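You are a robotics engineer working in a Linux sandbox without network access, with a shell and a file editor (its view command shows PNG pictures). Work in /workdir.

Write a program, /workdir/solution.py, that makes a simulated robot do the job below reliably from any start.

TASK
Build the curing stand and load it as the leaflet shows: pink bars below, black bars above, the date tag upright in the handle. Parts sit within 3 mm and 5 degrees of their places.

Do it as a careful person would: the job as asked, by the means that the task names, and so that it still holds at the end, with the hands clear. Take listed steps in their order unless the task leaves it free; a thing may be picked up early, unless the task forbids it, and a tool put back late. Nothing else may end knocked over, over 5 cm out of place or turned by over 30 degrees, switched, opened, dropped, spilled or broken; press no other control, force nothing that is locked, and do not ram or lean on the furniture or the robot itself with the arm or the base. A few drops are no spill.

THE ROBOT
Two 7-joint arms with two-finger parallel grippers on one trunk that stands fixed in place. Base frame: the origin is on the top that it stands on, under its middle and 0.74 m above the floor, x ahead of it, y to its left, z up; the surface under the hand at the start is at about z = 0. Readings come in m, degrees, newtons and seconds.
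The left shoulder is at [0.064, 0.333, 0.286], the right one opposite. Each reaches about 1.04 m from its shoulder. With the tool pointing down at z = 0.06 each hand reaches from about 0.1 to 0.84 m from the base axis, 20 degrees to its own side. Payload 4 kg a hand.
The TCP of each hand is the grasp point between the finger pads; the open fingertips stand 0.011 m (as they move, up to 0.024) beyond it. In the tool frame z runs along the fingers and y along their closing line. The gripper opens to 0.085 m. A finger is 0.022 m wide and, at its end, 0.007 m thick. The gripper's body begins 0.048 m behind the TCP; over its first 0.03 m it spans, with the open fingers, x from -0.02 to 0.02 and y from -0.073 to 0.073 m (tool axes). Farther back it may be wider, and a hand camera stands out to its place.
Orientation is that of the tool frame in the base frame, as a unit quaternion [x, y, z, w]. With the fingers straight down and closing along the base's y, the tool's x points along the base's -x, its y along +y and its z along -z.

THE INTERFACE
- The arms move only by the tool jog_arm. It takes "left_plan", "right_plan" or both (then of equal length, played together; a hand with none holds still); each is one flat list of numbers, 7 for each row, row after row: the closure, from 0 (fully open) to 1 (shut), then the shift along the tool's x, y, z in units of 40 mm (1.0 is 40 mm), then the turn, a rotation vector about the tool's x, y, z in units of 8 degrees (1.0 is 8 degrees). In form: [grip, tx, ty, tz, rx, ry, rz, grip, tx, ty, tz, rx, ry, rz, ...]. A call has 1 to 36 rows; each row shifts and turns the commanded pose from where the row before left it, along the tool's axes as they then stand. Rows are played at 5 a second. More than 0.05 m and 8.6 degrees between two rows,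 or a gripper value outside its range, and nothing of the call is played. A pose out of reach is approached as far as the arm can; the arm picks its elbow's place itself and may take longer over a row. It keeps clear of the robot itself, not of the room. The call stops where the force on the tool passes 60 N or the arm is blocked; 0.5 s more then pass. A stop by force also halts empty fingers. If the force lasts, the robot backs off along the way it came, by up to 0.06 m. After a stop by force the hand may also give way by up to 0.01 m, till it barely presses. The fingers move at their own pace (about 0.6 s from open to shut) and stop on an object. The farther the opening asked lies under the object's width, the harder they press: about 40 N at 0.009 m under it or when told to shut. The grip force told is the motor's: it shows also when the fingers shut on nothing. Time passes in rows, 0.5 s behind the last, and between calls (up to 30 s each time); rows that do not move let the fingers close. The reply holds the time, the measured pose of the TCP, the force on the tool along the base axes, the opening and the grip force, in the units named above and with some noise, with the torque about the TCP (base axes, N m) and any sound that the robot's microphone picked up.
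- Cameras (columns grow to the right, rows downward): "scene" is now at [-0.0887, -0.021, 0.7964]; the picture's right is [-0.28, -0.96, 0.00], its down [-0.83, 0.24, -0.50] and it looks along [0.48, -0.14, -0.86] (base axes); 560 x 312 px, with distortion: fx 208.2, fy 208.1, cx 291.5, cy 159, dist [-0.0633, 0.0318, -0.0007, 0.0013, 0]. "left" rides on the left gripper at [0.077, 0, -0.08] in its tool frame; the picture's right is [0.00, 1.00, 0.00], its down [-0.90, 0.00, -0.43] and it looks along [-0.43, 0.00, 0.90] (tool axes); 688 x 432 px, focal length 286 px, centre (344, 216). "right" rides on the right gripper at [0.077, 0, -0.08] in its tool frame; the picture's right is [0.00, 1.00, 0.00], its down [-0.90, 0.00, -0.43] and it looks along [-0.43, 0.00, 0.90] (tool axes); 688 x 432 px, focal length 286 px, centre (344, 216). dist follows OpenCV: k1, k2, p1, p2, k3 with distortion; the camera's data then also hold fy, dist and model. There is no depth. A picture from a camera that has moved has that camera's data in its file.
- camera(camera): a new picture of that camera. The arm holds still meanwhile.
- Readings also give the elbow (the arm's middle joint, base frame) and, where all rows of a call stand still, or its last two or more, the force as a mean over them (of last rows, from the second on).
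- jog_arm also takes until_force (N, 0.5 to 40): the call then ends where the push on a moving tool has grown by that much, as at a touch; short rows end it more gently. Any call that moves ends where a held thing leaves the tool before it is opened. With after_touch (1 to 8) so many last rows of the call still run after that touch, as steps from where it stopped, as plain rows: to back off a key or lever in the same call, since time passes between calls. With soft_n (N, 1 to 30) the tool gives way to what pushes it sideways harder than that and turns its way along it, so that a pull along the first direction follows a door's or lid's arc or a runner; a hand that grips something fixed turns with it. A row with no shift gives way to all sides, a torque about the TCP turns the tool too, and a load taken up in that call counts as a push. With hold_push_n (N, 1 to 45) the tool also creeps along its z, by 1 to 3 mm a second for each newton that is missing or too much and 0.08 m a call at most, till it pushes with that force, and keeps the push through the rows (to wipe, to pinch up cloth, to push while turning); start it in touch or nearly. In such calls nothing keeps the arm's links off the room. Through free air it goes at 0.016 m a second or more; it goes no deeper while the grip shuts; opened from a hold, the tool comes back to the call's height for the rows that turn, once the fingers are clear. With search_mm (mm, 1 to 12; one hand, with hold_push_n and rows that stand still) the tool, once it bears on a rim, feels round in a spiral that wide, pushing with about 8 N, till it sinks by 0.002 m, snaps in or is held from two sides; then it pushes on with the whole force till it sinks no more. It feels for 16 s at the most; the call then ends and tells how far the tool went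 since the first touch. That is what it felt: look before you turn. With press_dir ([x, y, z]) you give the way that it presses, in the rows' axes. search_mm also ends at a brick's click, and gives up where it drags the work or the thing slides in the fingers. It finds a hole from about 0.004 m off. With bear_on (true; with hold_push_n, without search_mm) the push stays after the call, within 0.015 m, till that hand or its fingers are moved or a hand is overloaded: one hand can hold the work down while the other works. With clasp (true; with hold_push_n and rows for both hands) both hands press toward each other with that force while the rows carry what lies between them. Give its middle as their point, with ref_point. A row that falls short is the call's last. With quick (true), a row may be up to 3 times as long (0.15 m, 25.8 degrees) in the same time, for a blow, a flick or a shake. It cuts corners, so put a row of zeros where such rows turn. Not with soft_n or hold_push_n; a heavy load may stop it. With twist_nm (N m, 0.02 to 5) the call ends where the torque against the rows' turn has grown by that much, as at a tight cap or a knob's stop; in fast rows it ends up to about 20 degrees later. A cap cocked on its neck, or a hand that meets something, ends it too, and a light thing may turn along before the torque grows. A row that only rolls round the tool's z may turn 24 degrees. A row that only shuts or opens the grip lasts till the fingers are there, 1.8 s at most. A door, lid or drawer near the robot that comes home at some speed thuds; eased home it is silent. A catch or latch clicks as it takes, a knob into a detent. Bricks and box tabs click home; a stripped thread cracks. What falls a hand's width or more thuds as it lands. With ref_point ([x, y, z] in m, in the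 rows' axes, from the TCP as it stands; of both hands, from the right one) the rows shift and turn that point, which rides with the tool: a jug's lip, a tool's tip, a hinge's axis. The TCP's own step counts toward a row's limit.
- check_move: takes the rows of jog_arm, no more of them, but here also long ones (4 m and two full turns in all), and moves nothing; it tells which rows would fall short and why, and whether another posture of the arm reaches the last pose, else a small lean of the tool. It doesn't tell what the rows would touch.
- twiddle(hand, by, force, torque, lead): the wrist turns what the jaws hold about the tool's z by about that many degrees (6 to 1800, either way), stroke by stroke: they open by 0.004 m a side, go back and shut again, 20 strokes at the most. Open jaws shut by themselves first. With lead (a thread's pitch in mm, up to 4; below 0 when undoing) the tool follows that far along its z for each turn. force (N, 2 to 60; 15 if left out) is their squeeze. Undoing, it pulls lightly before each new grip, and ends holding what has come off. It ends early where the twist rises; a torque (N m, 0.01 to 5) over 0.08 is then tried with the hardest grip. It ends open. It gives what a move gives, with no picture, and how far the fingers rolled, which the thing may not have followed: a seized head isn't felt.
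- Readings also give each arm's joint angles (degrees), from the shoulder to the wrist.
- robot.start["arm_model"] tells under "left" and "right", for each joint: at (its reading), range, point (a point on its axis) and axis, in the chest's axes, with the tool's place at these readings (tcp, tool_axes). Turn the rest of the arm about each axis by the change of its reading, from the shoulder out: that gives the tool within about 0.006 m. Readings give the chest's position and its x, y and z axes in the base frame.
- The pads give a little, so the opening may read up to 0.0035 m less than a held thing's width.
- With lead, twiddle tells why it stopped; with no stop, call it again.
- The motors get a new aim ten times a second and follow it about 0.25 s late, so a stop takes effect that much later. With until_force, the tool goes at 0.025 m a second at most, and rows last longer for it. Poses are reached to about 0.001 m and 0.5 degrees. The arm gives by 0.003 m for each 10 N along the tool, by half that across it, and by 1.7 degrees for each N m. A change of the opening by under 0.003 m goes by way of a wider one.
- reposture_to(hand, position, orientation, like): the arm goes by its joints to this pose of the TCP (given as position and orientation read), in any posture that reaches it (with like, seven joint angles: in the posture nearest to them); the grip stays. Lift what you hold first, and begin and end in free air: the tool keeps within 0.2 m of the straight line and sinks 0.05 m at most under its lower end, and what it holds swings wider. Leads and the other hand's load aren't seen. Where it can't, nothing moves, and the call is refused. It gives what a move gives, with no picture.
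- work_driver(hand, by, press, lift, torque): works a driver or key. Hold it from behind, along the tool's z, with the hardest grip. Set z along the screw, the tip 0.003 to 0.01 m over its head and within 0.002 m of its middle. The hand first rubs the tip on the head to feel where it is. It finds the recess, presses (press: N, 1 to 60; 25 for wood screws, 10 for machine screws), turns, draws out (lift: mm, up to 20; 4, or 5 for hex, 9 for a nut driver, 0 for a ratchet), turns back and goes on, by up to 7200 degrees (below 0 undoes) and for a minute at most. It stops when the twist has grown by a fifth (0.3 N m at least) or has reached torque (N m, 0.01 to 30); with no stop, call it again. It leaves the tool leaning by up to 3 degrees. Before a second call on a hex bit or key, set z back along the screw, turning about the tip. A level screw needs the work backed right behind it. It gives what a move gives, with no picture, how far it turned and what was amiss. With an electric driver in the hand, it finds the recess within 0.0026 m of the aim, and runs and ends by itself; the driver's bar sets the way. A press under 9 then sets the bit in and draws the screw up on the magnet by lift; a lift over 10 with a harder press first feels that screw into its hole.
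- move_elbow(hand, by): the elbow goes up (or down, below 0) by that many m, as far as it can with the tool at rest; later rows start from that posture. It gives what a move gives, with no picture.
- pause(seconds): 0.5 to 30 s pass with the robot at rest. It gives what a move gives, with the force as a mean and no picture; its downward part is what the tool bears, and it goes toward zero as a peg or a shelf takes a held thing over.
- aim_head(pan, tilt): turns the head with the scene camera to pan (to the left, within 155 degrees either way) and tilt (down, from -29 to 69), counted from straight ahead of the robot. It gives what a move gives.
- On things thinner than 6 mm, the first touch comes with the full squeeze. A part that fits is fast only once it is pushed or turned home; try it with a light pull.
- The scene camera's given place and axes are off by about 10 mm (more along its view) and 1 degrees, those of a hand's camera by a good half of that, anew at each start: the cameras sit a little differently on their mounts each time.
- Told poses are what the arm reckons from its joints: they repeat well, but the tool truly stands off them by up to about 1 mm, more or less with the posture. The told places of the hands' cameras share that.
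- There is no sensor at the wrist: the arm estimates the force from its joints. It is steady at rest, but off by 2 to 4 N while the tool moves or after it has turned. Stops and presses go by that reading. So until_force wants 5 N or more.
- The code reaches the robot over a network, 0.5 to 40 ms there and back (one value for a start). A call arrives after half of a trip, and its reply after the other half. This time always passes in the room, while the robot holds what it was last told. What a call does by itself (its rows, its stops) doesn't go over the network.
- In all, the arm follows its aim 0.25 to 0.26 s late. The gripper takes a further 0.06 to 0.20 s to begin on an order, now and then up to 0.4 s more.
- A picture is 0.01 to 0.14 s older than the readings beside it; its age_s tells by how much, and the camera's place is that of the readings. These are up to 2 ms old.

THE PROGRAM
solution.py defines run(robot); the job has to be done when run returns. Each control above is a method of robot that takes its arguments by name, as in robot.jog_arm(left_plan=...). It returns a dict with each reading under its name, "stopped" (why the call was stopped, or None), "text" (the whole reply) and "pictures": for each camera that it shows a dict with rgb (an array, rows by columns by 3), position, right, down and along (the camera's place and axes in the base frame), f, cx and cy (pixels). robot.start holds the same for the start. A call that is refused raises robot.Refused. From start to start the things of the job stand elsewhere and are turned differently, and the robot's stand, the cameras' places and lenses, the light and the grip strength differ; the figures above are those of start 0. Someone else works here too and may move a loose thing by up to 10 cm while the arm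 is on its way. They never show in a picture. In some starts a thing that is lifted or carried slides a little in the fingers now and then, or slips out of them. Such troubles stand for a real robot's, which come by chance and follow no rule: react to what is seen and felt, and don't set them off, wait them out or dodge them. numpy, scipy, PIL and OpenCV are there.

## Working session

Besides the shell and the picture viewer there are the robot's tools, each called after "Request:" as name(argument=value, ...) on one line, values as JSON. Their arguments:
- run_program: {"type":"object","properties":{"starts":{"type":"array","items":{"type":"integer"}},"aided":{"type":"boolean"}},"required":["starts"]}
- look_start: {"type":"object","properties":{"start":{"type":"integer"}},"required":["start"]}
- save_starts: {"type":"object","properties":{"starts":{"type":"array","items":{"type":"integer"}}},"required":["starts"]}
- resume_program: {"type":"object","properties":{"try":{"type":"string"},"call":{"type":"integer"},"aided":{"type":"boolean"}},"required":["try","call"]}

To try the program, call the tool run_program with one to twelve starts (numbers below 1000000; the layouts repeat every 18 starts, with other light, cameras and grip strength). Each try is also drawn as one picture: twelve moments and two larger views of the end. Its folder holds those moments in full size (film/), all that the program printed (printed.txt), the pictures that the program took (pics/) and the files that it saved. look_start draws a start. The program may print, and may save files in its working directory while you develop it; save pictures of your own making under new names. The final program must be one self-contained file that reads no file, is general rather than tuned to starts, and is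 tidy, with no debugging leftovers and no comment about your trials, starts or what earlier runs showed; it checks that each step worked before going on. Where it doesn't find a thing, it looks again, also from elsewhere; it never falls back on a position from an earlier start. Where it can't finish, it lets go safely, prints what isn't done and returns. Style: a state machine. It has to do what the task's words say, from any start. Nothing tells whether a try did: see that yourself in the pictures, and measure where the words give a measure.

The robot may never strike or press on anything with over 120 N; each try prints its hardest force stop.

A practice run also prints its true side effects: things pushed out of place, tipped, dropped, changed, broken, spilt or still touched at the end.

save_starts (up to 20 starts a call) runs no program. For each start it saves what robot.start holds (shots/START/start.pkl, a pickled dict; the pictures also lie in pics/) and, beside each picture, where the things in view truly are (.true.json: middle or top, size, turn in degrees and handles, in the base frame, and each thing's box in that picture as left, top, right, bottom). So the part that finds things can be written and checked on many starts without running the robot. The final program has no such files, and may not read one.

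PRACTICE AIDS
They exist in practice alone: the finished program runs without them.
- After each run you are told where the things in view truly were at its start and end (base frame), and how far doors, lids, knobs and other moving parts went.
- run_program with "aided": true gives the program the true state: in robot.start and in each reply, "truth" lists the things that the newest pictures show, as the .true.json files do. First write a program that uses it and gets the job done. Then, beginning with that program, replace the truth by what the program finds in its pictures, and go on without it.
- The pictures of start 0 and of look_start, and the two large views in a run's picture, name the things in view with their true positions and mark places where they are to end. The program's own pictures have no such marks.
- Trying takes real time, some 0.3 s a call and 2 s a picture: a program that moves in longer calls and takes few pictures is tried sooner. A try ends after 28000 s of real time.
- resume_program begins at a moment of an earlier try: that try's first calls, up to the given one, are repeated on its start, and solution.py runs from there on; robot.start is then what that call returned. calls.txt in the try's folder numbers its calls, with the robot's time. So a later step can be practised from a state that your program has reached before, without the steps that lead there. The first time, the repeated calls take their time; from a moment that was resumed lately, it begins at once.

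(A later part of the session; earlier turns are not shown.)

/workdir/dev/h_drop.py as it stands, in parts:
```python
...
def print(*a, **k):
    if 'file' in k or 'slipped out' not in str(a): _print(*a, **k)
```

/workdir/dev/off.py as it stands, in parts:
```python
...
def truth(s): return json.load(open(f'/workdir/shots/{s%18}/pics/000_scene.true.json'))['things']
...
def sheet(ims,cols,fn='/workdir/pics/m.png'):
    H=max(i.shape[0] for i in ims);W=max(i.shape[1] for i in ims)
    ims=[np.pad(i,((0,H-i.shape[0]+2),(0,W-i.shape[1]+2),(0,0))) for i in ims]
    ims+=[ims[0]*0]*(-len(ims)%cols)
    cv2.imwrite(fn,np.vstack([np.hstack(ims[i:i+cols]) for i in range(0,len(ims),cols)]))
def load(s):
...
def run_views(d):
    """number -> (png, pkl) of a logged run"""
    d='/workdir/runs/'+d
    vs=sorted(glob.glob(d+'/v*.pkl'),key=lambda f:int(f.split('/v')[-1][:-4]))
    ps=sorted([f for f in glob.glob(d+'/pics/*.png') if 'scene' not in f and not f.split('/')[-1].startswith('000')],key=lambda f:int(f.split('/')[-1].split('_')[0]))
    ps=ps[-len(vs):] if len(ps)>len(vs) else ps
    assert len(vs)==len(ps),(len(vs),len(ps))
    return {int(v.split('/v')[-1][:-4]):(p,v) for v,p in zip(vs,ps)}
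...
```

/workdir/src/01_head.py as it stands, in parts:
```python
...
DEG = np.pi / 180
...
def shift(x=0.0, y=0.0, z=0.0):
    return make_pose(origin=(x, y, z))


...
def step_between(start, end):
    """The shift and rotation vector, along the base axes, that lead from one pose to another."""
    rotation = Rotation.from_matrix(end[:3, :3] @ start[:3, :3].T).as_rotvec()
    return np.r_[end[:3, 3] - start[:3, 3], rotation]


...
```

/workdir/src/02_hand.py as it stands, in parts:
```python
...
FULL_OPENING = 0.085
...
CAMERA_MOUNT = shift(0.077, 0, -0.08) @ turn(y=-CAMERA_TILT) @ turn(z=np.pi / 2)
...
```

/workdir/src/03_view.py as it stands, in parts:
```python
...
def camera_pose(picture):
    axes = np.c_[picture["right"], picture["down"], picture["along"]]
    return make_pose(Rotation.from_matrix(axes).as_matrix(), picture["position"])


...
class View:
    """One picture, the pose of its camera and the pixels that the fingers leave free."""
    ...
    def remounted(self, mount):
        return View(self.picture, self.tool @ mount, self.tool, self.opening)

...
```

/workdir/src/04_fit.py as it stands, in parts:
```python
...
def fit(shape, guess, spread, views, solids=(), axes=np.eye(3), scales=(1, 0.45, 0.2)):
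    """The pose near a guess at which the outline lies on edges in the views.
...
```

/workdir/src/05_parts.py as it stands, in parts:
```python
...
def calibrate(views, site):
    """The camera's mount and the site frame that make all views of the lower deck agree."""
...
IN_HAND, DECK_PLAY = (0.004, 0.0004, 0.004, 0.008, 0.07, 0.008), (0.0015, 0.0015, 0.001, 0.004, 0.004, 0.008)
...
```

Request:
run_program(starts=[63,64,65,66,67,68,69,70])

```text
start 63: the program ran to its end; ended at 834 s after 484 calls; force stops 0; side effects: none; picture: runs/042_start63/film.png
truly, at the start (base frame, m): upper deck middle [0.282, -0.03, 0.035], turned -90.0 degrees; post middle [0.322, 0.185, 0.077], turned -90.0 degrees; post middle [0.322, 0.25, 0.077], turned -90.0 degrees; post middle [0.322, -0.245, 0.077], turned -90.0 degrees; post middle [0.322, -0.31, 0.077], turned -90.0 degrees; rose soap middle [0.271, 0.299, 0.051], turned 103.0 degrees; rose soap middle [0.573, -0.459, 0.014], turned 37.0 degrees; rose soap middle [0.234, 0.199, 0.051], turned 62.0 degrees; rose soap middle [0.429, -0.278, 0.051], turned -10.0 degrees; charcoal soap middle [0.148, -0.305, 0.042], turned 99.0 degrees; charcoal soap middle [0.458, 0.318, 0.051], turned -9.0 degrees; charcoal soap middle [0.443, -0.524, 0.042], turned 24.0 degrees; charcoal soap middle [0.337, 0.331, 0.051], turned 114.0 degrees; date tag middle [0.25, -0.277, 0.036], turned -90.0 degrees; leaflet middle [0.632, -0.03, 0.133], turned -90.0 degrees; lower deck middle [0.442, -0.03, 0.021], turned -90.0 degrees
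truly, at the end (base frame, m): upper deck middle [0.442, -0.029, 0.159], turned 90.0 degrees; post middle [0.485, 0.105, 0.083], turned 30.0 degrees; post middle [0.399, 0.105, 0.083], turned -150.0 degrees; post middle [0.485, -0.165, 0.083], turned 180.0 degrees; post middle [0.399, -0.165, 0.083], turned -60.0 degrees; rose soap middle [0.442, -0.125, 0.069], turned 0.0 degrees; rose soap middle [0.443, 0.065, 0.069], turned -180.0 degrees; rose soap middle [0.443, -0.074, 0.069], turned 0.0 degrees; rose soap middle [0.442, 0.016, 0.069], turned 0.0 degrees; charcoal soap middle [0.442, 0.016, 0.181], turned 180.0 degrees; charcoal soap middle [0.443, 0.066, 0.181], turned 0.0 degrees; charcoal soap middle [0.442, -0.124, 0.181], turned 0.0 degrees; charcoal soap middle [0.442, -0.074, 0.181], turned 180.0 degrees; date tag middle [0.442, -0.03, 0.196], turned 0.0 degrees; slat middle [0.147, -0.815, 0.009], turned -92.0 degrees; washcloth middle [0.306, -0.903, 0.02], its own corners [[0.314, -0.907, 0.003], [0.36, -1.008, 0.003], [0.207, -0.881, 0.003], [0.35, -0.762, 0.004]], 32% lying open
the stand is built and loaded

start 64: the program ran to its end; ended at 1082 s after 607 calls; force stops 0; side effects: none; picture: runs/042_start64/film.png
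truly, at the start (base frame, m): upper deck middle [0.13, 0.059, 0.032], turned 87.0 degrees; post middle [0.272, 0.235, 0.077], turned -90.0 degrees; post middle [0.272, 0.3, 0.077], turned -90.0 degrees; post middle [0.272, -0.195, 0.077], turned -90.0 degrees; post middle [0.272, -0.26, 0.077], turned -90.0 degrees; rose soap middle [0.529, 0.427, 0.042], turned 118.0 degrees; rose soap middle [0.255, -0.09, 0.051], turned -34.0 degrees; rose soap middle [0.444, 0.304, 0.051], turned -115.0 degrees; rose soap middle [0.401, -0.374, 0.051], turned 117.0 degrees; charcoal soap middle [0.524, -0.286, 0.014], turned -135.0 degrees; charcoal soap middle [0.281, 0.074, 0.051], turned -99.0 degrees; charcoal soap middle [0.018, -0.158, 0.042], turned 25.0 degrees; charcoal soap middle [0.27, 0.413, 0.051], turned -52.0 degrees; date tag middle [0.199, -0.227, 0.036], turned -90.0 degrees; leaflet middle [0.582, 0.02, 0.133], turned -90.0 degrees; lower deck middle [0.392, 0.02, 0.021], turned -90.0 degrees
truly, at the end (base frame, m): upper deck middle [0.392, 0.021, 0.159], turned -90.0 degrees; post middle [0.349, 0.155, 0.083], turned 150.0 degrees; post middle [0.436, 0.156, 0.083], turned 135.0 degrees; post middle [0.349, -0.115, 0.083], turned -89.0 degrees; rose soap middle [0.391, 0.115, 0.069], turned -180.0 degrees; rose soap middle [0.392, -0.025, 0.069], turned 0.0 degrees; rose soap middle [0.393, -0.076, 0.069], turned 0.0 degrees; rose soap middle [0.391, 0.065, 0.069], turned -180.0 degrees; charcoal soap middle [0.392, 0.065, 0.181], turned 0.0 degrees; charcoal soap middle [0.392, -0.024, 0.181], turned 180.0 degrees; charcoal soap middle [0.393, 0.116, 0.181], turned 0.0 degrees; charcoal soap middle [0.391, -0.074, 0.181], turned 180.0 degrees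; date tag middle [0.392, 0.02, 0.196], turned 180.0 degrees; washcloth middle [0.256, -0.854, 0.02], its own corners [[0.263, -0.857, 0.003], [0.31, -0.958, 0.003], [0.157, -0.831, 0.003], [0.3, -0.712, 0.004]], 32% lying open; slat middle [0.097, -0.765, 0.009], turned -92.0 degrees
grasp: the fingers did not get hold of the upper deck
insert: the upper deck does not go into its place
the stand is built and loaded

start 65: the program ran to its end; ended at 962 s after 535 calls; force stops 0; side effects: none; picture: runs/042_start65/film.png
truly, at the start (base frame, m): upper deck middle [0.211, 0.07, 0.035], turned 68.0 degrees; post middle [0.322, 0.285, 0.077], turned -90.0 degrees; post middle [0.322, 0.35, 0.077], turned -90.0 degrees; post middle [0.322, -0.145, 0.077], turned -90.0 degrees; post middle [0.322, -0.21, 0.077], turned -90.0 degrees; rose soap middle [0.285, 0.311, 0.051], turned 90.0 degrees; rose soap middle [0.292, -0.33, 0.051], turned 175.0 degrees; rose soap middle [0.504, 0.328, 0.051], turned 87.0 degrees; rose soap middle [0.266, -0.259, 0.051], turned 77.0 degrees; charcoal soap middle [0.445, -0.405, 0.019], turned 43.0 degrees; charcoal soap middle [0.291, 0.425, 0.051], turned -148.0 degrees; charcoal soap middle [0.581, -0.252, 0.014], turned 88.0 degrees; charcoal soap middle [0.23, 0.34, 0.051], turned -79.0 degrees; date tag middle [0.25, -0.177, 0.036], turned -90.0 degrees; lower deck middle [0.442, 0.07, 0.021], turned -90.0 degrees; leaflet middle [0.632, 0.07, 0.133], turned -90.0 degrees
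truly, at the end (base frame, m): upper deck middle [0.442, 0.071, 0.159], turned 90.0 degrees; post middle [0.484, 0.205, 0.083], turned 0.0 degrees; post middle [0.398, 0.205, 0.083], turned 180.0 degrees; post middle [0.399, -0.065, 0.083], turned 149.0 degrees; rose soap middle [0.441, 0.165, 0.069], turned 0.0 degrees; rose soap middle [0.441, -0.024, 0.069], turned 180.0 degrees; rose soap middle [0.442, 0.115, 0.069], turned 0.0 degrees; rose soap middle [0.443, 0.025, 0.069], turned -180.0 degrees; charcoal soap middle [0.444, 0.026, 0.181], turned 0.0 degrees; charcoal soap middle [0.442, -0.024, 0.181], turned 0.0 degrees; charcoal soap middle [0.443, 0.166, 0.181], turned -180.0 degrees; charcoal soap middle [0.442, 0.116, 0.181], turned 0.0 degrees; date tag middle [0.442, 0.071, 0.196], turned 1.0 degrees; washcloth middle [0.306, -0.803, 0.02], its own corners [[0.313, -0.807, 0.003], [0.36, -0.908, 0.003], [0.207, -0.781, 0.003], [0.35, -0.662, 0.004]], 32% lying open; slat middle [0.147, -0.715, 0.009], turned -92.0 degrees
align: the left arm fell short by 5 mm, 1 degrees
align: the left arm fell short by 4 mm, 1 degrees
carry: the right arm was stopped: stopped in row 10 (right hand): the held thing left the tool; the commanded pose is now the measured one
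the stand is built and loaded

start 66: the program ran to its end; ended at 789 s after 452 calls; force stops 0; side effects: none; picture: runs/042_start66/film.png
truly, at the start (base frame, m): upper deck middle [0.254, -0.003, 0.035], turned 87.0 degrees; post middle [0.322, 0.185, 0.077], turned -90.0 degrees; post middle [0.322, 0.25, 0.077], turned -90.0 degrees; post middle [0.322, -0.245, 0.077], turned -90.0 degrees; post middle [0.322, -0.31, 0.077], turned -90.0 degrees; rose soap middle [0.234, 0.239, 0.051], turned -37.0 degrees; rose soap middle [0.437, -0.235, 0.051], turned 0.0 degrees; rose soap middle [0.419, 0.204, 0.051], turned 169.0 degrees; rose soap middle [0.307, -0.392, 0.051], turned -151.0 degrees; charcoal soap middle [0.395, -0.404, 0.051], turned -94.0 degrees; charcoal soap middle [0.361, 0.29, 0.051], turned 178.0 degrees; charcoal soap middle [0.61, -0.393, 0.042], turned -91.0 degrees; charcoal soap middle [0.401, 0.364, 0.051], turned 79.0 degrees; date tag middle [0.25, -0.277, 0.036], turned -90.0 degrees; leaflet middle [0.632, -0.03, 0.133], turned -90.0 degrees; lower deck middle [0.442, -0.03, 0.021], turned -90.0 degrees
truly, at the end (base frame, m): upper deck middle [0.443, -0.03, 0.159], turned 90.0 degrees; post middle [0.485, 0.105, 0.083], turned -29.0 degrees; post middle [0.399, 0.105, 0.083], turned -120.0 degrees; post middle [0.485, -0.165, 0.083], turned -59.0 degrees; post middle [0.399, -0.165, 0.083], turned 0.0 degrees; rose soap middle [0.443, -0.075, 0.069], turned -180.0 degrees; rose soap middle [0.442, 0.015, 0.069], turned 0.0 degrees; rose soap middle [0.443, 0.065, 0.069], turned 180.0 degrees; rose soap middle [0.443, -0.124, 0.069], turned -180.0 degrees; charcoal soap middle [0.444, 0.064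, 0.181], turned 180.0 degrees; charcoal soap middle [0.444, 0.014, 0.181], turned 180.0 degrees; charcoal soap middle [0.444, -0.126, 0.181], turned 1.0 degrees; charcoal soap middle [0.444, -0.076, 0.181], turned -180.0 degrees; date tag middle [0.444, -0.03, 0.196], turned 0.0 degrees; slat middle [0.147, -0.815, 0.009], turned -92.0 degrees; washcloth middle [0.306, -0.903, 0.02], its own corners [[0.314, -0.907, 0.003], [0.36, -1.008, 0.003], [0.207, -0.881, 0.003], [0.35, -0.762, 0.004]], 32% lying open
align: the right arm fell short by 3 mm, 0 degrees
align: the right arm fell short by 5 mm, 0 degrees
the stand is built and loaded

start 67: the program ran to its end; ended at 883 s after 506 calls; force stops 0; side effects: none; picture: runs/042_start67/film.png
truly, at the start (base frame, m): upper deck middle [0.232, 0.02, 0.035], turned -90.0 degrees; post middle [0.272, 0.235, 0.077], turned -90.0 degrees; post middle [0.272, 0.3, 0.077], turned -90.0 degrees; post middle [0.272, -0.195, 0.077], turned -90.0 degrees; post middle [0.272, -0.26, 0.077], turned -90.0 degrees; rose soap middle [0.351, 0.288, 0.051], turned -52.0 degrees; rose soap middle [0.121, -0.031, 0.042], turned -38.0 degrees; rose soap middle [0.538, 0.413, 0.042], turned -167.0 degrees; rose soap middle [0.377, -0.183, 0.051], turned -60.0 degrees; charcoal soap middle [0.545, -0.406, 0.014], turned 86.0 degrees; charcoal soap middle [0.267, 0.383, 0.051], turned 175.0 degrees; charcoal soap middle [0.285, -0.349, 0.051], turned -29.0 degrees; charcoal soap middle [0.423, 0.37, 0.051], turned 179.0 degrees; date tag middle [0.199, -0.227, 0.036], turned -90.0 degrees; leaflet middle [0.583, 0.039, 0.133], turned -91.0 degrees; lower deck middle [0.392, 0.02, 0.021], turned -90.0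 degrees
truly, at the end (base frame, m): upper deck middle [0.392, 0.021, 0.159], turned -90.0 degrees; post middle [0.349, 0.155, 0.083], turned -90.0 degrees; post middle [0.349, -0.115, 0.083], turned -60.0 degrees; post middle [0.435, 0.155, 0.083], turned 90.0 degrees; rose soap middle [0.393, -0.075, 0.069], turned 0.0 degrees; rose soap middle [0.393, 0.114, 0.069], turned 0.0 degrees; rose soap middle [0.392, -0.025, 0.069], turned -180.0 degrees; rose soap middle [0.393, 0.066, 0.069], turned 0.0 degrees; charcoal soap middle [0.393, 0.116, 0.181], turned 180.0 degrees; charcoal soap middle [0.393, -0.075, 0.181], turned 1.0 degrees; charcoal soap middle [0.391, 0.065, 0.181], turned -180.0 degrees; charcoal soap middle [0.393, -0.025, 0.181], turned -180.0 degrees; date tag middle [0.393, 0.021, 0.196], turned -179.0 degrees; washcloth middle [0.256, -0.854, 0.02], its own corners [[0.263, -0.857, 0.003], [0.31, -0.958, 0.003], [0.157, -0.831, 0.003], [0.3, -0.712, 0.004]], 32% lying open; slat middle [0.097, -0.765, 0.009], turned -92.0 degrees
the stand is built and loaded

start 68: the program ran to its end; ended at 692 s after 402 calls; force stops 0; side effects: none; picture: runs/042_start68/film.png
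truly, at the start (base frame, m): upper deck middle [0.282, 0.02, 0.035], turned -90.0 degrees; post middle [0.322, 0.235, 0.077], turned -90.0 degrees; post middle [0.322, 0.3, 0.077], turned -90.0 degrees; post middle [0.322, -0.195, 0.077], turned -90.0 degrees; post middle [0.322, -0.26, 0.077], turned -90.0 degrees; rose soap middle [0.513, 0.267, 0.051], turned 171.0 degrees; rose soap middle [0.488, -0.447, 0.042], turned -88.0 degrees; rose soap middle [0.502, 0.516, 0.042], turned 148.0 degrees; rose soap middle [0.134, -0.117, 0.042], turned 48.0 degrees; charcoal soap middle [0.404, -0.251, 0.051], turned -24.0 degrees; charcoal soap middle [0.256, 0.37, 0.051], turned 80.0 degrees; charcoal soap middle [0.494, -0.3, 0.051], turned -90.0 degrees; charcoal soap middle [0.39, 0.413, 0.051], turned -152.0 degrees; date tag middle [0.25, -0.227, 0.036], turned -90.0 degrees; leaflet middle [0.632, 0.02, 0.133], turned -90.0 degrees; lower deck middle [0.442, 0.02, 0.021], turned -90.0 degrees
truly, at the end (base frame, m): upper deck middle [0.443, 0.02, 0.159], turned -90.0 degrees; post middle [0.485, 0.155, 0.083], turned 60.0 degrees; post middle [0.399, 0.155, 0.083], turned 180.0 degrees; post middle [0.485, -0.115, 0.083], turned -60.0 degrees; post middle [0.399, -0.115, 0.083], turned 150.0 degrees; rose soap middle [0.442, -0.075, 0.069], turned -180.0 degrees; rose soap middle [0.443, -0.025, 0.069], turned 0.0 degrees; rose soap middle [0.443, 0.065, 0.069], turned -180.0 degrees; rose soap middle [0.443, 0.115, 0.069], turned -180.0 degrees; charcoal soap middle [0.443, -0.025, 0.181], turned 0.0 degrees; charcoal soap middle [0.443, 0.064, 0.181], turned 0.0 degrees; charcoal soap middle [0.444, -0.075, 0.181], turned 0.0 degrees; charcoal soap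 middle [0.443, 0.115, 0.181], turned -180.0 degrees; date tag middle [0.442, 0.02, 0.196], turned -180.0 degrees; washcloth middle [0.306, -0.853, 0.02], its own corners [[0.313, -0.857, 0.003], [0.36, -0.958, 0.003], [0.207, -0.831, 0.003], [0.35, -0.712, 0.004]], 32% lying open; slat middle [0.147, -0.765, 0.009], turned -92.0 degrees
the stand is built and loaded

start 69: the program ran to its end; ended at 780 s after 439 calls; force stops 0; side effects: none; picture: runs/042_start69/film.png
truly, at the start (base frame, m): upper deck middle [0.236, 0.015, 0.035], turned 88.0 degrees; post middle [0.322, 0.285, 0.077], turned -90.0 degrees; post middle [0.322, 0.35, 0.077], turned -90.0 degrees; post middle [0.322, -0.145, 0.077], turned -90.0 degrees; post middle [0.322, -0.21, 0.077], turned -90.0 degrees; rose soap middle [0.559, 0.586, 0.042], turned 104.0 degrees; rose soap middle [0.539, -0.239, 0.042], turned 86.0 degrees; rose soap middle [0.476, 0.268, 0.051], turned 167.0 degrees; rose soap middle [0.105, -0.199, 0.042], turned 131.0 degrees; charcoal soap middle [0.427, -0.216, 0.051], turned 128.0 degrees; charcoal soap middle [0.227, 0.327, 0.051], turned -123.0 degrees; charcoal soap middle [0.361, -0.346, 0.051], turned 115.0 degrees; charcoal soap middle [0.358, 0.468, 0.051], turned -99.0 degrees; date tag middle [0.25, -0.177, 0.036], turned -90.0 degrees; lower deck middle [0.442, 0.07, 0.021], turned -90.0 degrees; leaflet middle [0.632, 0.07, 0.133], turned -90.0 degrees
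truly, at the end (base frame, m): upper deck middle [0.443, 0.071, 0.159], turned -90.0 degrees; post middle [0.485, 0.206, 0.083], turned 0.0 degrees; post middle [0.399, 0.205, 0.083], turned 180.0 degrees; post middle [0.399, -0.065, 0.083], turned 150.0 degrees; rose soap middle [0.443, 0.026, 0.069], turned -180.0 degrees; rose soap middle [0.442, -0.024, 0.069], turned -180.0 degrees; rose soap middle [0.443, 0.116, 0.069], turned -180.0 degrees; rose soap middle [0.442, 0.165, 0.069], turned 0.0 degrees; charcoal soap middle [0.444, -0.024, 0.181], turned 180.0 degrees; charcoal soap middle [0.444, 0.116, 0.181], turned -180.0 degrees; charcoal soap middle [0.443, 0.026, 0.181], turned -179.0 degrees; charcoal soap middle [0.443, 0.166, 0.181], turned 0.0 degrees; date tag middle [0.442, 0.07, 0.196], turned 0.0 degrees; washcloth middle [0.306, -0.803, 0.02], its own corners [[0.313, -0.807, 0.003], [0.36, -0.908, 0.003], [0.207, -0.781, 0.003], [0.35, -0.662, 0.004]], 32% lying open; slat middle [0.147, -0.715, 0.009], turned -92.0 degrees
the stand is built and loaded

start 70: the program ran to its end; ended at 998 s after 560 calls; force stops 0; side effects: none; picture: runs/042_start70/film.png
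truly, at the start (base frame, m): upper deck middle [0.306, 0.003, 0.035], turned 88.0 degrees; post middle [0.322, 0.235, 0.077], turned -90.0 degrees; post middle [0.322, 0.3, 0.077], turned -90.0 degrees; post middle [0.322, -0.195, 0.077], turned -90.0 degrees; post middle [0.322, -0.26, 0.077], turned -90.0 degrees; rose soap middle [0.282, 0.37, 0.051], turned 1.0 degrees; rose soap middle [0.372, -0.468, 0.042], turned -132.0 degrees; rose soap middle [0.445, 0.326, 0.051], turned -132.0 degrees; rose soap middle [0.304, -0.322, 0.051], turned 27.0 degrees; charcoal soap middle [0.47, -0.29, 0.051], turned -155.0 degrees; charcoal soap middle [0.334, 0.527, 0.042], turned 113.0 degrees; charcoal soap middle [0.585, -0.348, 0.014], turned -72.0 degrees; charcoal soap middle [0.58, 0.351, 0.014], turned 80.0 degrees; date tag middle [0.25, -0.227, 0.036], turned -90.0 degrees; leaflet middle [0.632, 0.02, 0.133], turned -90.0 degrees; lower deck middle [0.442, 0.02, 0.021], turned -90.0 degrees
truly, at the end (base frame, m): upper deck middle [0.441, 0.02, 0.159], turned -90.0 degrees; post middle [0.485, 0.155, 0.083], turned 30.0 degrees; post middle [0.399, 0.155, 0.083], turned 180.0 degrees; post middle [0.485, -0.115, 0.083], turned -60.0 degrees; post middle [0.399, -0.115, 0.083], turned -60.0 degrees; rose soap middle [0.442, 0.115, 0.069], turned 0.0 degrees; rose soap middle [0.443, -0.024, 0.069], turned 0.0 degrees; rose soap middle [0.443, 0.065, 0.069], turned -180.0 degrees; rose soap middle [0.443, -0.075, 0.069], turned 1.0 degrees; charcoal soap middle [0.443, -0.075, 0.181], turned 180.0 degrees; charcoal soap middle [0.442, 0.115, 0.181], turned -180.0 degrees; charcoal soap middle [0.442, -0.025, 0.181], turned 0.0 degrees; charcoal soap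 middle [0.442, 0.065, 0.181], turned 0.0 degrees; date tag middle [0.441, 0.021, 0.196], turned 180.0 degrees; washcloth middle [0.306, -0.853, 0.02], its own corners [[0.313, -0.857, 0.003], [0.36, -0.958, 0.003], [0.207, -0.831, 0.003], [0.35, -0.712, 0.004]], 32% lying open; slat middle [0.147, -0.765, 0.009], turned -92.0 degrees
the stand is built and loaded
```

```bash
cd /workdir/dev && cat > seq.py <<'E'
from off import *
d=sys.argv[1];lo,hi=int(sys.argv[2]),int(sys.argv[3]);sc=float(sys.argv[4])
ps=sorted([f for f in glob.glob(d+'/pics/*.png') if 'scene' not in f],key=lambda f:int(f.split('/')[-1].split('_')[0]))
ims=[]
for f in ps:
    n=int(f.split('/')[-1].split('_')[0])
    if lo<=n<=hi:
        im=cv2.resize(cv2.imread(f),None,fx=sc,fy=sc,interpolation=cv2.INTER_AREA);cv2.putText(im,f.split('/')[-1][:5],(4,14),0,0.5,(0,255,255));ims.append(im)
sheet(ims,int(1600/(688*sc)))
E
for s in 64 65 66; do python - <<E
import glob
ps=sorted([int(f.split('/')[-1].split('_')[0]) for f in glob.glob('/workdir/runs/042_start$s/pics/*.png')]);print($s,ps[17:])
E
done; python seq.py ../runs/042_start66 50 500 0.2
```

```text
64 [54, 57, 64, 68, 70, 76, 82, 88, 95, 98, 100, 106, 112, 114, 121, 125, 127, 132, 138, 140, 147, 151, 153, 158, 164, 166, 168, 171, 174, 181, 185, 187, 192, 198, 200, 206, 210, 212, 217, 222, 227, 233, 237, 239, 244, 250, 252, 258, 261, 264, 269, 274, 276, 278, 281, 283, 289, 294, 297, 300, 302, 308, 315, 317, 323, 325, 332, 334, 340, 342, 348, 350, 357, 359, 365, 367, 373, 375, 386, 388, 391, 397, 399, 401, 403, 407, 414, 417, 419, 424, 429, 431, 434, 437, 440, 446, 450, 453, 459, 464, 466, 468, 470, 476, 482, 485, 487, 492, 497, 499, 506, 509, 511, 516, 521, 527, 533, 536, 538, 543, 548, 550, 557, 560, 562, 565, 570, 574, 581, 584, 586, 589, 594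, 598, 604, 609, 611, 616, 621, 623, 626, 628, 633, 640, 643, 645, 650, 655, 657, 659, 661]
65 [54, 57, 64, 68, 70, 76, 81, 85, 92, 96, 104, 112, 115, 118, 124, 126, 128, 131, 133, 140, 143, 145, 151, 156, 159, 165, 169, 171, 176, 182, 187, 194, 202, 205, 207, 212, 219, 222, 225, 230, 235, 237, 240, 242, 244, 250, 254, 256, 261, 267, 269, 275, 278, 280, 286, 291, 294, 301, 305, 307, 312, 318, 320, 326, 329, 331, 337, 342, 344, 346, 348, 352, 358, 361, 363, 368, 374, 376, 378, 380, 383, 390, 393, 395, 400, 405, 408, 414, 417, 419, 424, 429, 434, 440, 443, 445, 448, 453, 455, 462, 465, 467, 472, 477, 480, 486, 489, 491, 494, 499, 501, 507, 511, 513, 516, 521, 524, 530, 533, 535, 541, 546, 548, 550, 552, 556, 562, 566, 568, 573, 578, 580, 582, 585]
66 [54, 57, 64, 68, 70, 76, 82, 87, 94, 98, 100, 105, 111, 117, 124, 127, 130, 135, 141, 144, 151, 154, 157, 162, 167, 170, 172, 174, 177, 183, 186, 189, 194, 199, 202, 208, 211, 214, 219, 224, 228, 234, 238, 240, 245, 250, 253, 259, 262, 264, 270, 275, 277, 279, 281, 285, 291, 294, 296, 302, 307, 309, 311, 313, 316, 322, 325, 332, 340, 344, 347, 352, 354, 356, 359, 363, 369, 373, 375, 380, 385, 387, 393, 397, 399, 404, 409, 411, 417, 421, 423, 428, 433, 436, 442, 446, 448, 453, 458, 460, 462, 464, 471, 477, 480, 482, 487, 493, 495, 497, 499]
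```

View /workdir/pics/m.png

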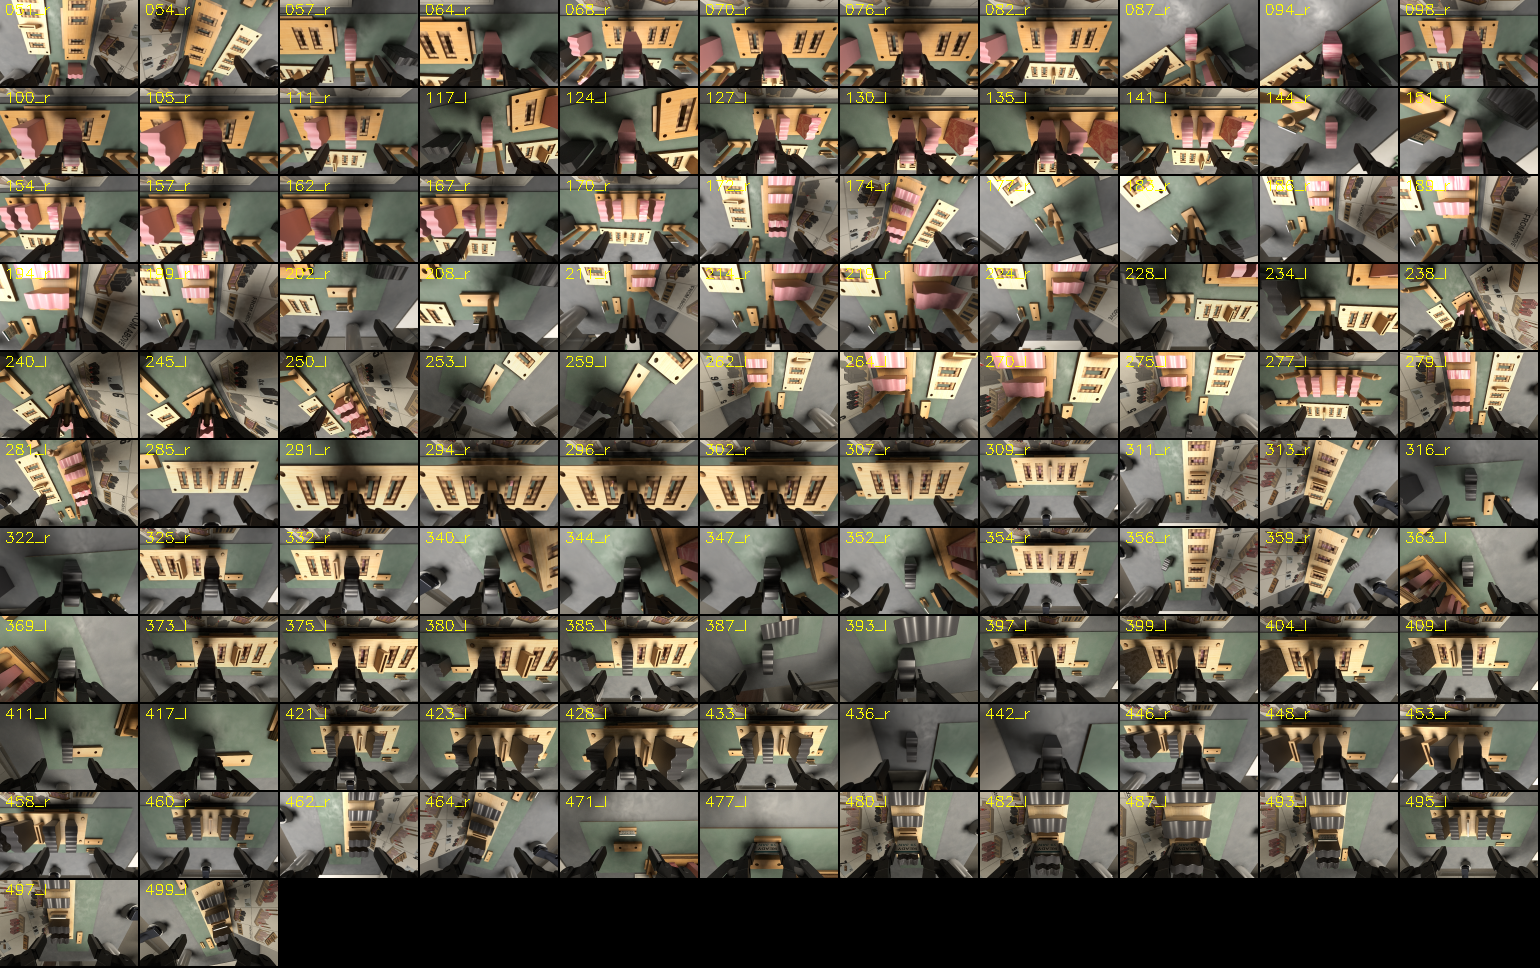

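```bash
cd /workdir/dev && cat > t_x.py <<'E'
from off import *
ims=[]
for s,ns in ((66,(316,322,325,332)),(65,(85,92,96,104)),(64,(283,289,302,308))):
  for n in ns:
    f=glob.glob('/workdir/runs/042_start%d/pics/%03d_*.png'%(s,n))[0];j=json.load(open(f[:-4]+'.json'))
    im=(255*(cv2.imread(f)/255.)**0.7).astype('u1')
    print(s,n,np.round(1000*(camera_pose(j)@inv(CAMERA_MOUNT))[:3,3],1),(camera_pose(j)@inv(CAMERA_MOUNT))[:3,2])
    im=cv2.resize(im,None,fx=.6,fy=.6,interpolation=cv2.INTER_AREA);cv2.putText(im,'%d:%d'%(s,n),(4,14),0,0.5,(0,255,255));ims.append(im)
sheet(ims,4)
E
python t_x.py
```

```text
66 316 [ 394.6 -404.2  134.2] [-0. -0. -1.]
66 322 [ 395.2 -403.2   83.9] [ 0.01 -0.01 -1.  ]
66 325 [ 443.2 -124.2  266.2] [-0. -0. -1.]
66 332 [445.1 -74.9 267.1] [-0.  0. -1.]
65 85 [505.2 327.4 136.9] [ 0.01  0.   -1.  ]
65 92 [505.5 327.5  86. ] [ 0.  0. -1.]
65 96 [441.9 114.1 187.5] [ 0.  0. -1.]
65 104 [442.7 164.1 186.5] [ 0.01  0.   -1.  ]
64 283 [129.2  59.2 135.6] [ 0.09 -0.   -1.  ]
64 289 [129.1  58.6  51. ] [ 0.1 -0.  -1. ]
64 302 [106.1  63.  137.2] [-0.44  0.11 -0.89]
64 308 [105.2  62.8  49.9] [-0.44  0.11 -0.89]
```

View /workdir/pics/m.png

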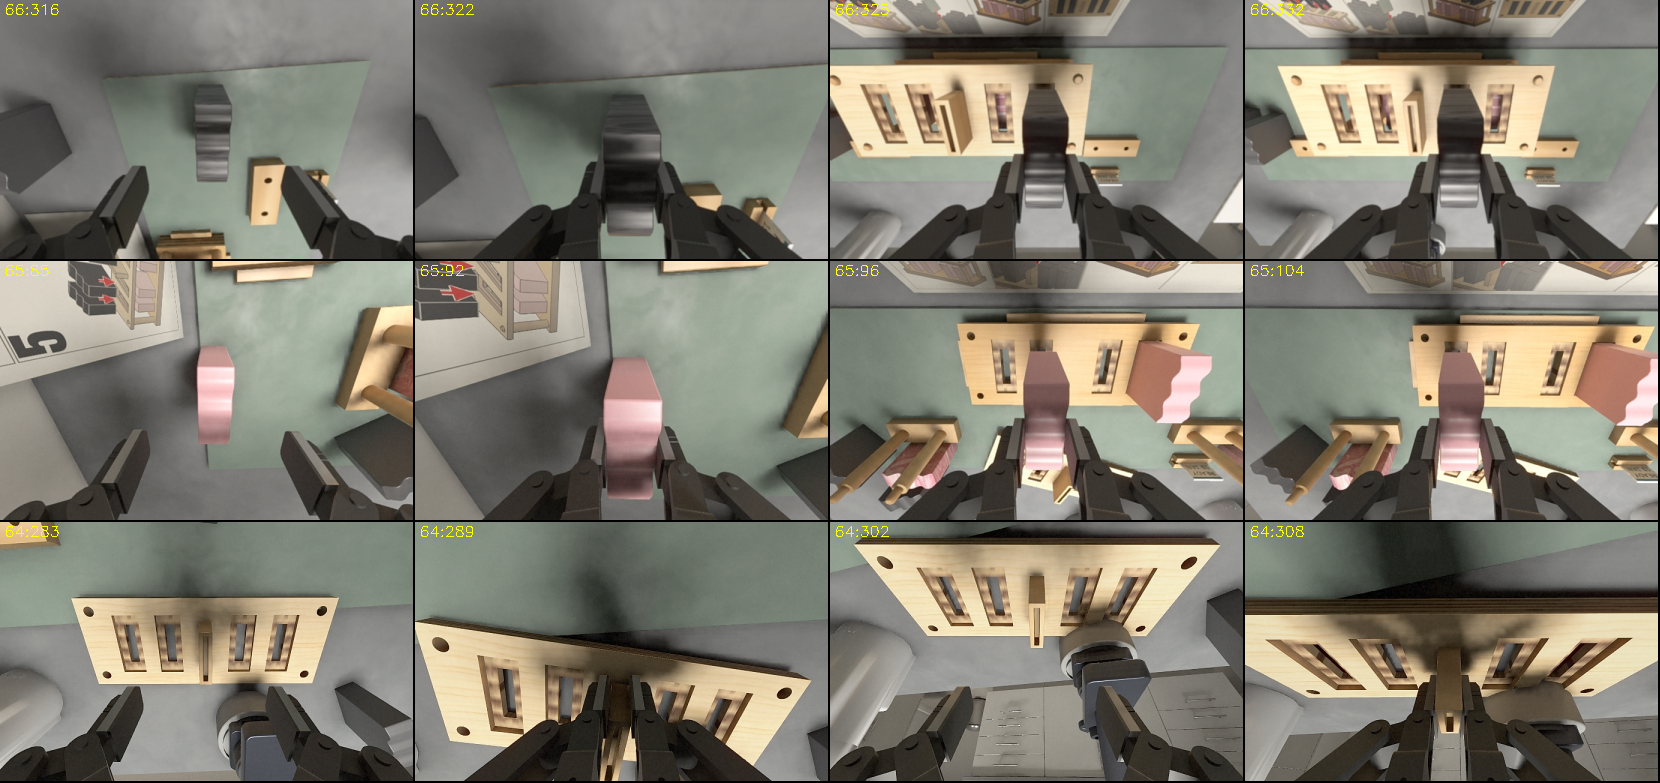

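```bash
cd /workdir/dev && cat > raw.py <<'E'
from off import *
def rawview(d,n,opening=FULL_OPENING,mount=CAMERA_MOUNT):
    f=glob.glob('/workdir/runs/%s/pics/%03d_*.png'%(d,n))[0];p=json.load(open(f[:-4]+'.json'));p['rgb']=np.array(Image.open(f).convert('RGB'))
    tool=camera_pose(p)@inv(CAMERA_MOUNT);v=View(p,tool@mount,tool,opening);v.side=f.split('_')[-1][:-4];return v
def numbers(d): return sorted(int(f.split('/')[-1].split('_')[0]) for f in glob.glob('/workdir/runs/%s/pics/*.png'%d) if 'scene' not in f and '/000_' not in f)
def mounts(d):
    t=[x for x in truth(int(d.split('start')[1])) if x['name']=='lower deck'];c={'042_start65':(.442,.07),'042_start66':(.442,-.03),'042_start64':(.392,.02)}[d]
    V=[rawview(d,n) for n in numbers(d)[:14]];out={}
    for side in ('left','right'):
        vs=[v for v in V if v.side==side];out[side],site=calibrate(vs[4:]+vs[:4],shift(*c))
    return out,site
E
cat > t_x.py <<'E'
from raw import *
import pickle
for d,sh,ns in (('042_start66',BLACK_BAR,(322,325,332,340)),('042_start65',PINK_BAR,(92,96,104,112))):
    M,site=mounts(d);pickle.dump((M,site),open('/tmp/m_%s.pkl'%d,'wb'))
    g=[g for g in sh.grasps if g.lean==0 and g.cost==0][0];held=inv(g.tool)
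    for n in ns:
        v=rawview(d,n,0.028);v=v.remounted(M[v.side]);so=[]
        r=[]
        for z in (0,0.01,0.02):
            f=fit(sh,v.tool@shift(z=z)@held,IN_HAND,[v],so,v.tool[:3,:3]);st=step_between(held,inv(v.tool)@f.pose)
            r.append('%.2f/%d x%.1f z%.1f t%.1f'%(f.support,f.count,1e3*st[0],1e3*st[2],st[4]/DEG))
        f=fit(sh,v.tool@held,IN_HAND,[v],so,v.tool[:3,:3],scales=())
        print(d,n,'%.2f'%f.support,' | '.join(r))
E
python t_x.py
```

```text
042_start66 322 0.51 0.67/65 x-0.3 z-1.7 t0.0 | 0.52/65 x-0.6 z-0.5 t0.2 | 0.32/74 x-0.2 z18.4 t-0.5
042_start66 325 0.42 0.42/68 x-1.1 z1.3 t-0.1 | 0.54/75 x-0.6 z19.4 t-0.0 | 0.75/76 x-1.4 z20.9 t-1.2
042_start66 332 0.46 0.46/67 x-0.8 z1.8 t-0.4 | 0.70/74 x-0.7 z20.0 t-0.5 | 0.80/74 x-0.9 z20.8 t-0.4
042_start66 340 0.31 0.37/64 x0.0 z-0.2 t4.6 | 0.56/72 x3.1 z17.9 t6.0 | 0.75/73 x2.5 z19.6 t6.2
042_start65 92 0.54 0.54/63 x0.2 z-0.1 t-0.2 | 0.41/67 x-1.7 z5.3 t0.8 | 0.31/74 x0.5 z20.9 t1.3
042_start65 96 0.46 0.46/63 x-1.2 z0.7 t-0.1 | 0.39/70 x-0.9 z10.5 t-0.7 | 0.79/75 x-1.2 z23.4 t0.6
042_start65 104 0.31 0.31/63 x0.1 z-0.2 t0.8 | 0.48/70 x-1.7 z11.1 t-0.1 | 0.78/75 x-1.6 z22.9 t0.0
042_start65 112 0.39 0.42/63 x-1.9 z0.5 t-0.3 | 0.43/70 x-1.9 z11.1 t-0.6 | 0.67/75 x-1.1 z21.9 t-0.7
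```

```bash
cd /workdir; md5sum solution.py; wc -l solution.py; grep -n "def measure_held" -A75 src/08_job.py
```

```text
1ee9504d901bffe8a15f696aa1b2aa18  solution.py
2293 solution.py
178:    def measure_held(self, view):
179-        """Measure how the part sits in the fingers; returns whether it shows well enough."""
180-        shape, solids = self.part.shape, self.world.screens(self.part)
181-
182-        def best_from(guesses, **options):
183-            return best_of(fit(shape, view.tool @ held, IN_HAND, [view], solids, view.tool[:3, :3], **options)
184-                           for held in guesses)
185-
186-        found = best_from([self.held, inv(self.move.grasp.tool)], scales=())
187-        slides = [shift(x, 0, z) @ turn(y=tilt) @ self.held
188-                  for x, z, tilt in product((-0.008, 0.008), (-0.002, 0.01), (-0.15, 0, 0.15))]
189-        slid = best_from([self.held] + (slides if found.support < SURE else []))
190-        if slid.support > SURE and slid.merit > found.merit + 0.06:
191-            found = slid
192-        if found.support > DOUBTFUL:
193-            self.held = inv(view.tool) @ found.pose
194-        return found.support > DOUBTFUL or found.count < 25
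195-
196-    def sight(self):
197-        """The tool pose that seats the held part, from one picture of both the part and the deck."""
198-        view = self.arm.look()
199-        self.measure_held(view)
200-        self.measure_host(view, view.tool @ self.held)
201-        return self.move.seat.pose @ inv(self.held)
202-
203-    # deciding
204-
205-    def adopt(self, moves):
206-        """Take on the cheapest of the moves that exist; returns whether there was one."""
207-        self.move = min(filter(None, moves), default=None,
208-                        key=lambda move: move.cost + 0.7 * (move.arm is not self.arm))
209-        self.part = self.move.part if self.move else self.part
210-        return self.move is not None
211-
212-    def planner(self, part, without=()):
213-        return Planner(self.world, self.arms, part, self.failures, without)
214-
215-    def plan_for(self, parts):
216-        """Take on the best move that brings one of the parts toward a seat, with the fewest regrasps."""
217-        return any(self.adopt(self.planner(part).toward_seat(stages) for part in parts) for stages in range(3))
218-
219-    def blockers(self, wanted):
220-        """The fewest of the loose parts near some poses that have to go for a stuck part to reach a seat."""
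221-        def nearness(part):
222-            return min(gap(part.pose, pose)[0] for pose in wanted)
223-
224-        near = [part for part in self.world.known(self.stuck) if not part.seat and nearness(part) < 0.22]
225-        near.sort(key=nearness)
226-        for without in [[part] for part in near[:5]] + [near[:count] for count in range(2, len(near) + 1)]:
227-            if any(self.planner(part, without).toward_seat(stages) for stages in range(3) for part in self.stuck):
228-                return without
229-        return []
230-
231-    # states
232-
233-    def prepare(self):
234-        """Bring both arms to their homes and find the board with the head camera."""
235-        for arm in self.arms:
236-            arm.withdraw()
237-        for arm in self.arms:
238-            arm.reposture(arm.home())
239-        for pan, tilt in ((0, 62), (20, 55), (-20, 55)):
240-            self.robot.aim_head(pan=pan, tilt=tilt)
241-            picture = self.robot.camera(camera="scene")["pictures"]["scene"]
242-            score, site = find_site(View(picture, camera_pose(picture)))
243-            if score > 0.7:
244-                self.world = World(site)
245-                return State.SURVEY
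246-        raise Setback("the board with the lower deck is not in sight")
247-
248-    def survey(self):
249-        """Take pictures with both hands, calibrate their cameras on the lower deck and find all parts."""
250-        views = []
251-        for arm in self.arms:
252-            self.use(arm)
253-            sway = 0.3 * np.sin(2 * self.setbacks)
```

```bash
cd /workdir; cat dev/t_x.py; cat dev/raw.py; ls /tmp/m_042* ; cat dev/build.sh
```

```text
from raw import *
import pickle
for d,sh,ns in (('042_start66',BLACK_BAR,(322,325,332,340)),('042_start65',PINK_BAR,(92,96,104,112))):
    M,site=mounts(d);pickle.dump((M,site),open('/tmp/m_%s.pkl'%d,'wb'))
    g=[g for g in sh.grasps if g.lean==0 and g.cost==0][0];held=inv(g.tool)
    for n in ns:
        v=rawview(d,n,0.028);v=v.remounted(M[v.side]);so=[]
        r=[]
        for z in (0,0.01,0.02):
            f=fit(sh,v.tool@shift(z=z)@held,IN_HAND,[v],so,v.tool[:3,:3]);st=step_between(held,inv(v.tool)@f.pose)
            r.append('%.2f/%d x%.1f z%.1f t%.1f'%(f.support,f.count,1e3*st[0],1e3*st[2],st[4]/DEG))
        f=fit(sh,v.tool@held,IN_HAND,[v],so,v.tool[:3,:3],scales=())
        print(d,n,'%.2f'%f.support,' | '.join(r))
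from off import *
def rawview(d,n,opening=FULL_OPENING,mount=CAMERA_MOUNT):
    f=glob.glob('/workdir/runs/%s/pics/%03d_*.png'%(d,n))[0];p=json.load(open(f[:-4]+'.json'));p['rgb']=np.array(Image.open(f).convert('RGB'))
    tool=camera_pose(p)@inv(CAMERA_MOUNT);v=View(p,tool@mount,tool,opening);v.side=f.split('_')[-1][:-4];return v
def numbers(d): return sorted(int(f.split('/')[-1].split('_')[0]) for f in glob.glob('/workdir/runs/%s/pics/*.png'%d) if 'scene' not in f and '/000_' not in f)
def mounts(d):
    t=[x for x in truth(int(d.split('start')[1])) if x['name']=='lower deck'];c={'042_start65':(.442,.07),'042_start66':(.442,-.03),'042_start64':(.392,.02)}[d]
    V=[rawview(d,n) for n in numbers(d)[:14]];out={}
    for side in ('left','right'):
        vs=[v for v in V if v.side==side];out[side],site=calibrate(vs[4:]+vs[:4],shift(*c))
    return out,site
/tmp/m_042_start65.pkl
/tmp/m_042_start66.pkl
#!/bin/bash
cd /workdir
cat src/*.py > solution.py
for f in "$@"; do cat dev/$f.py >> solution.py; done
python3 -m py_compile solution.py
```

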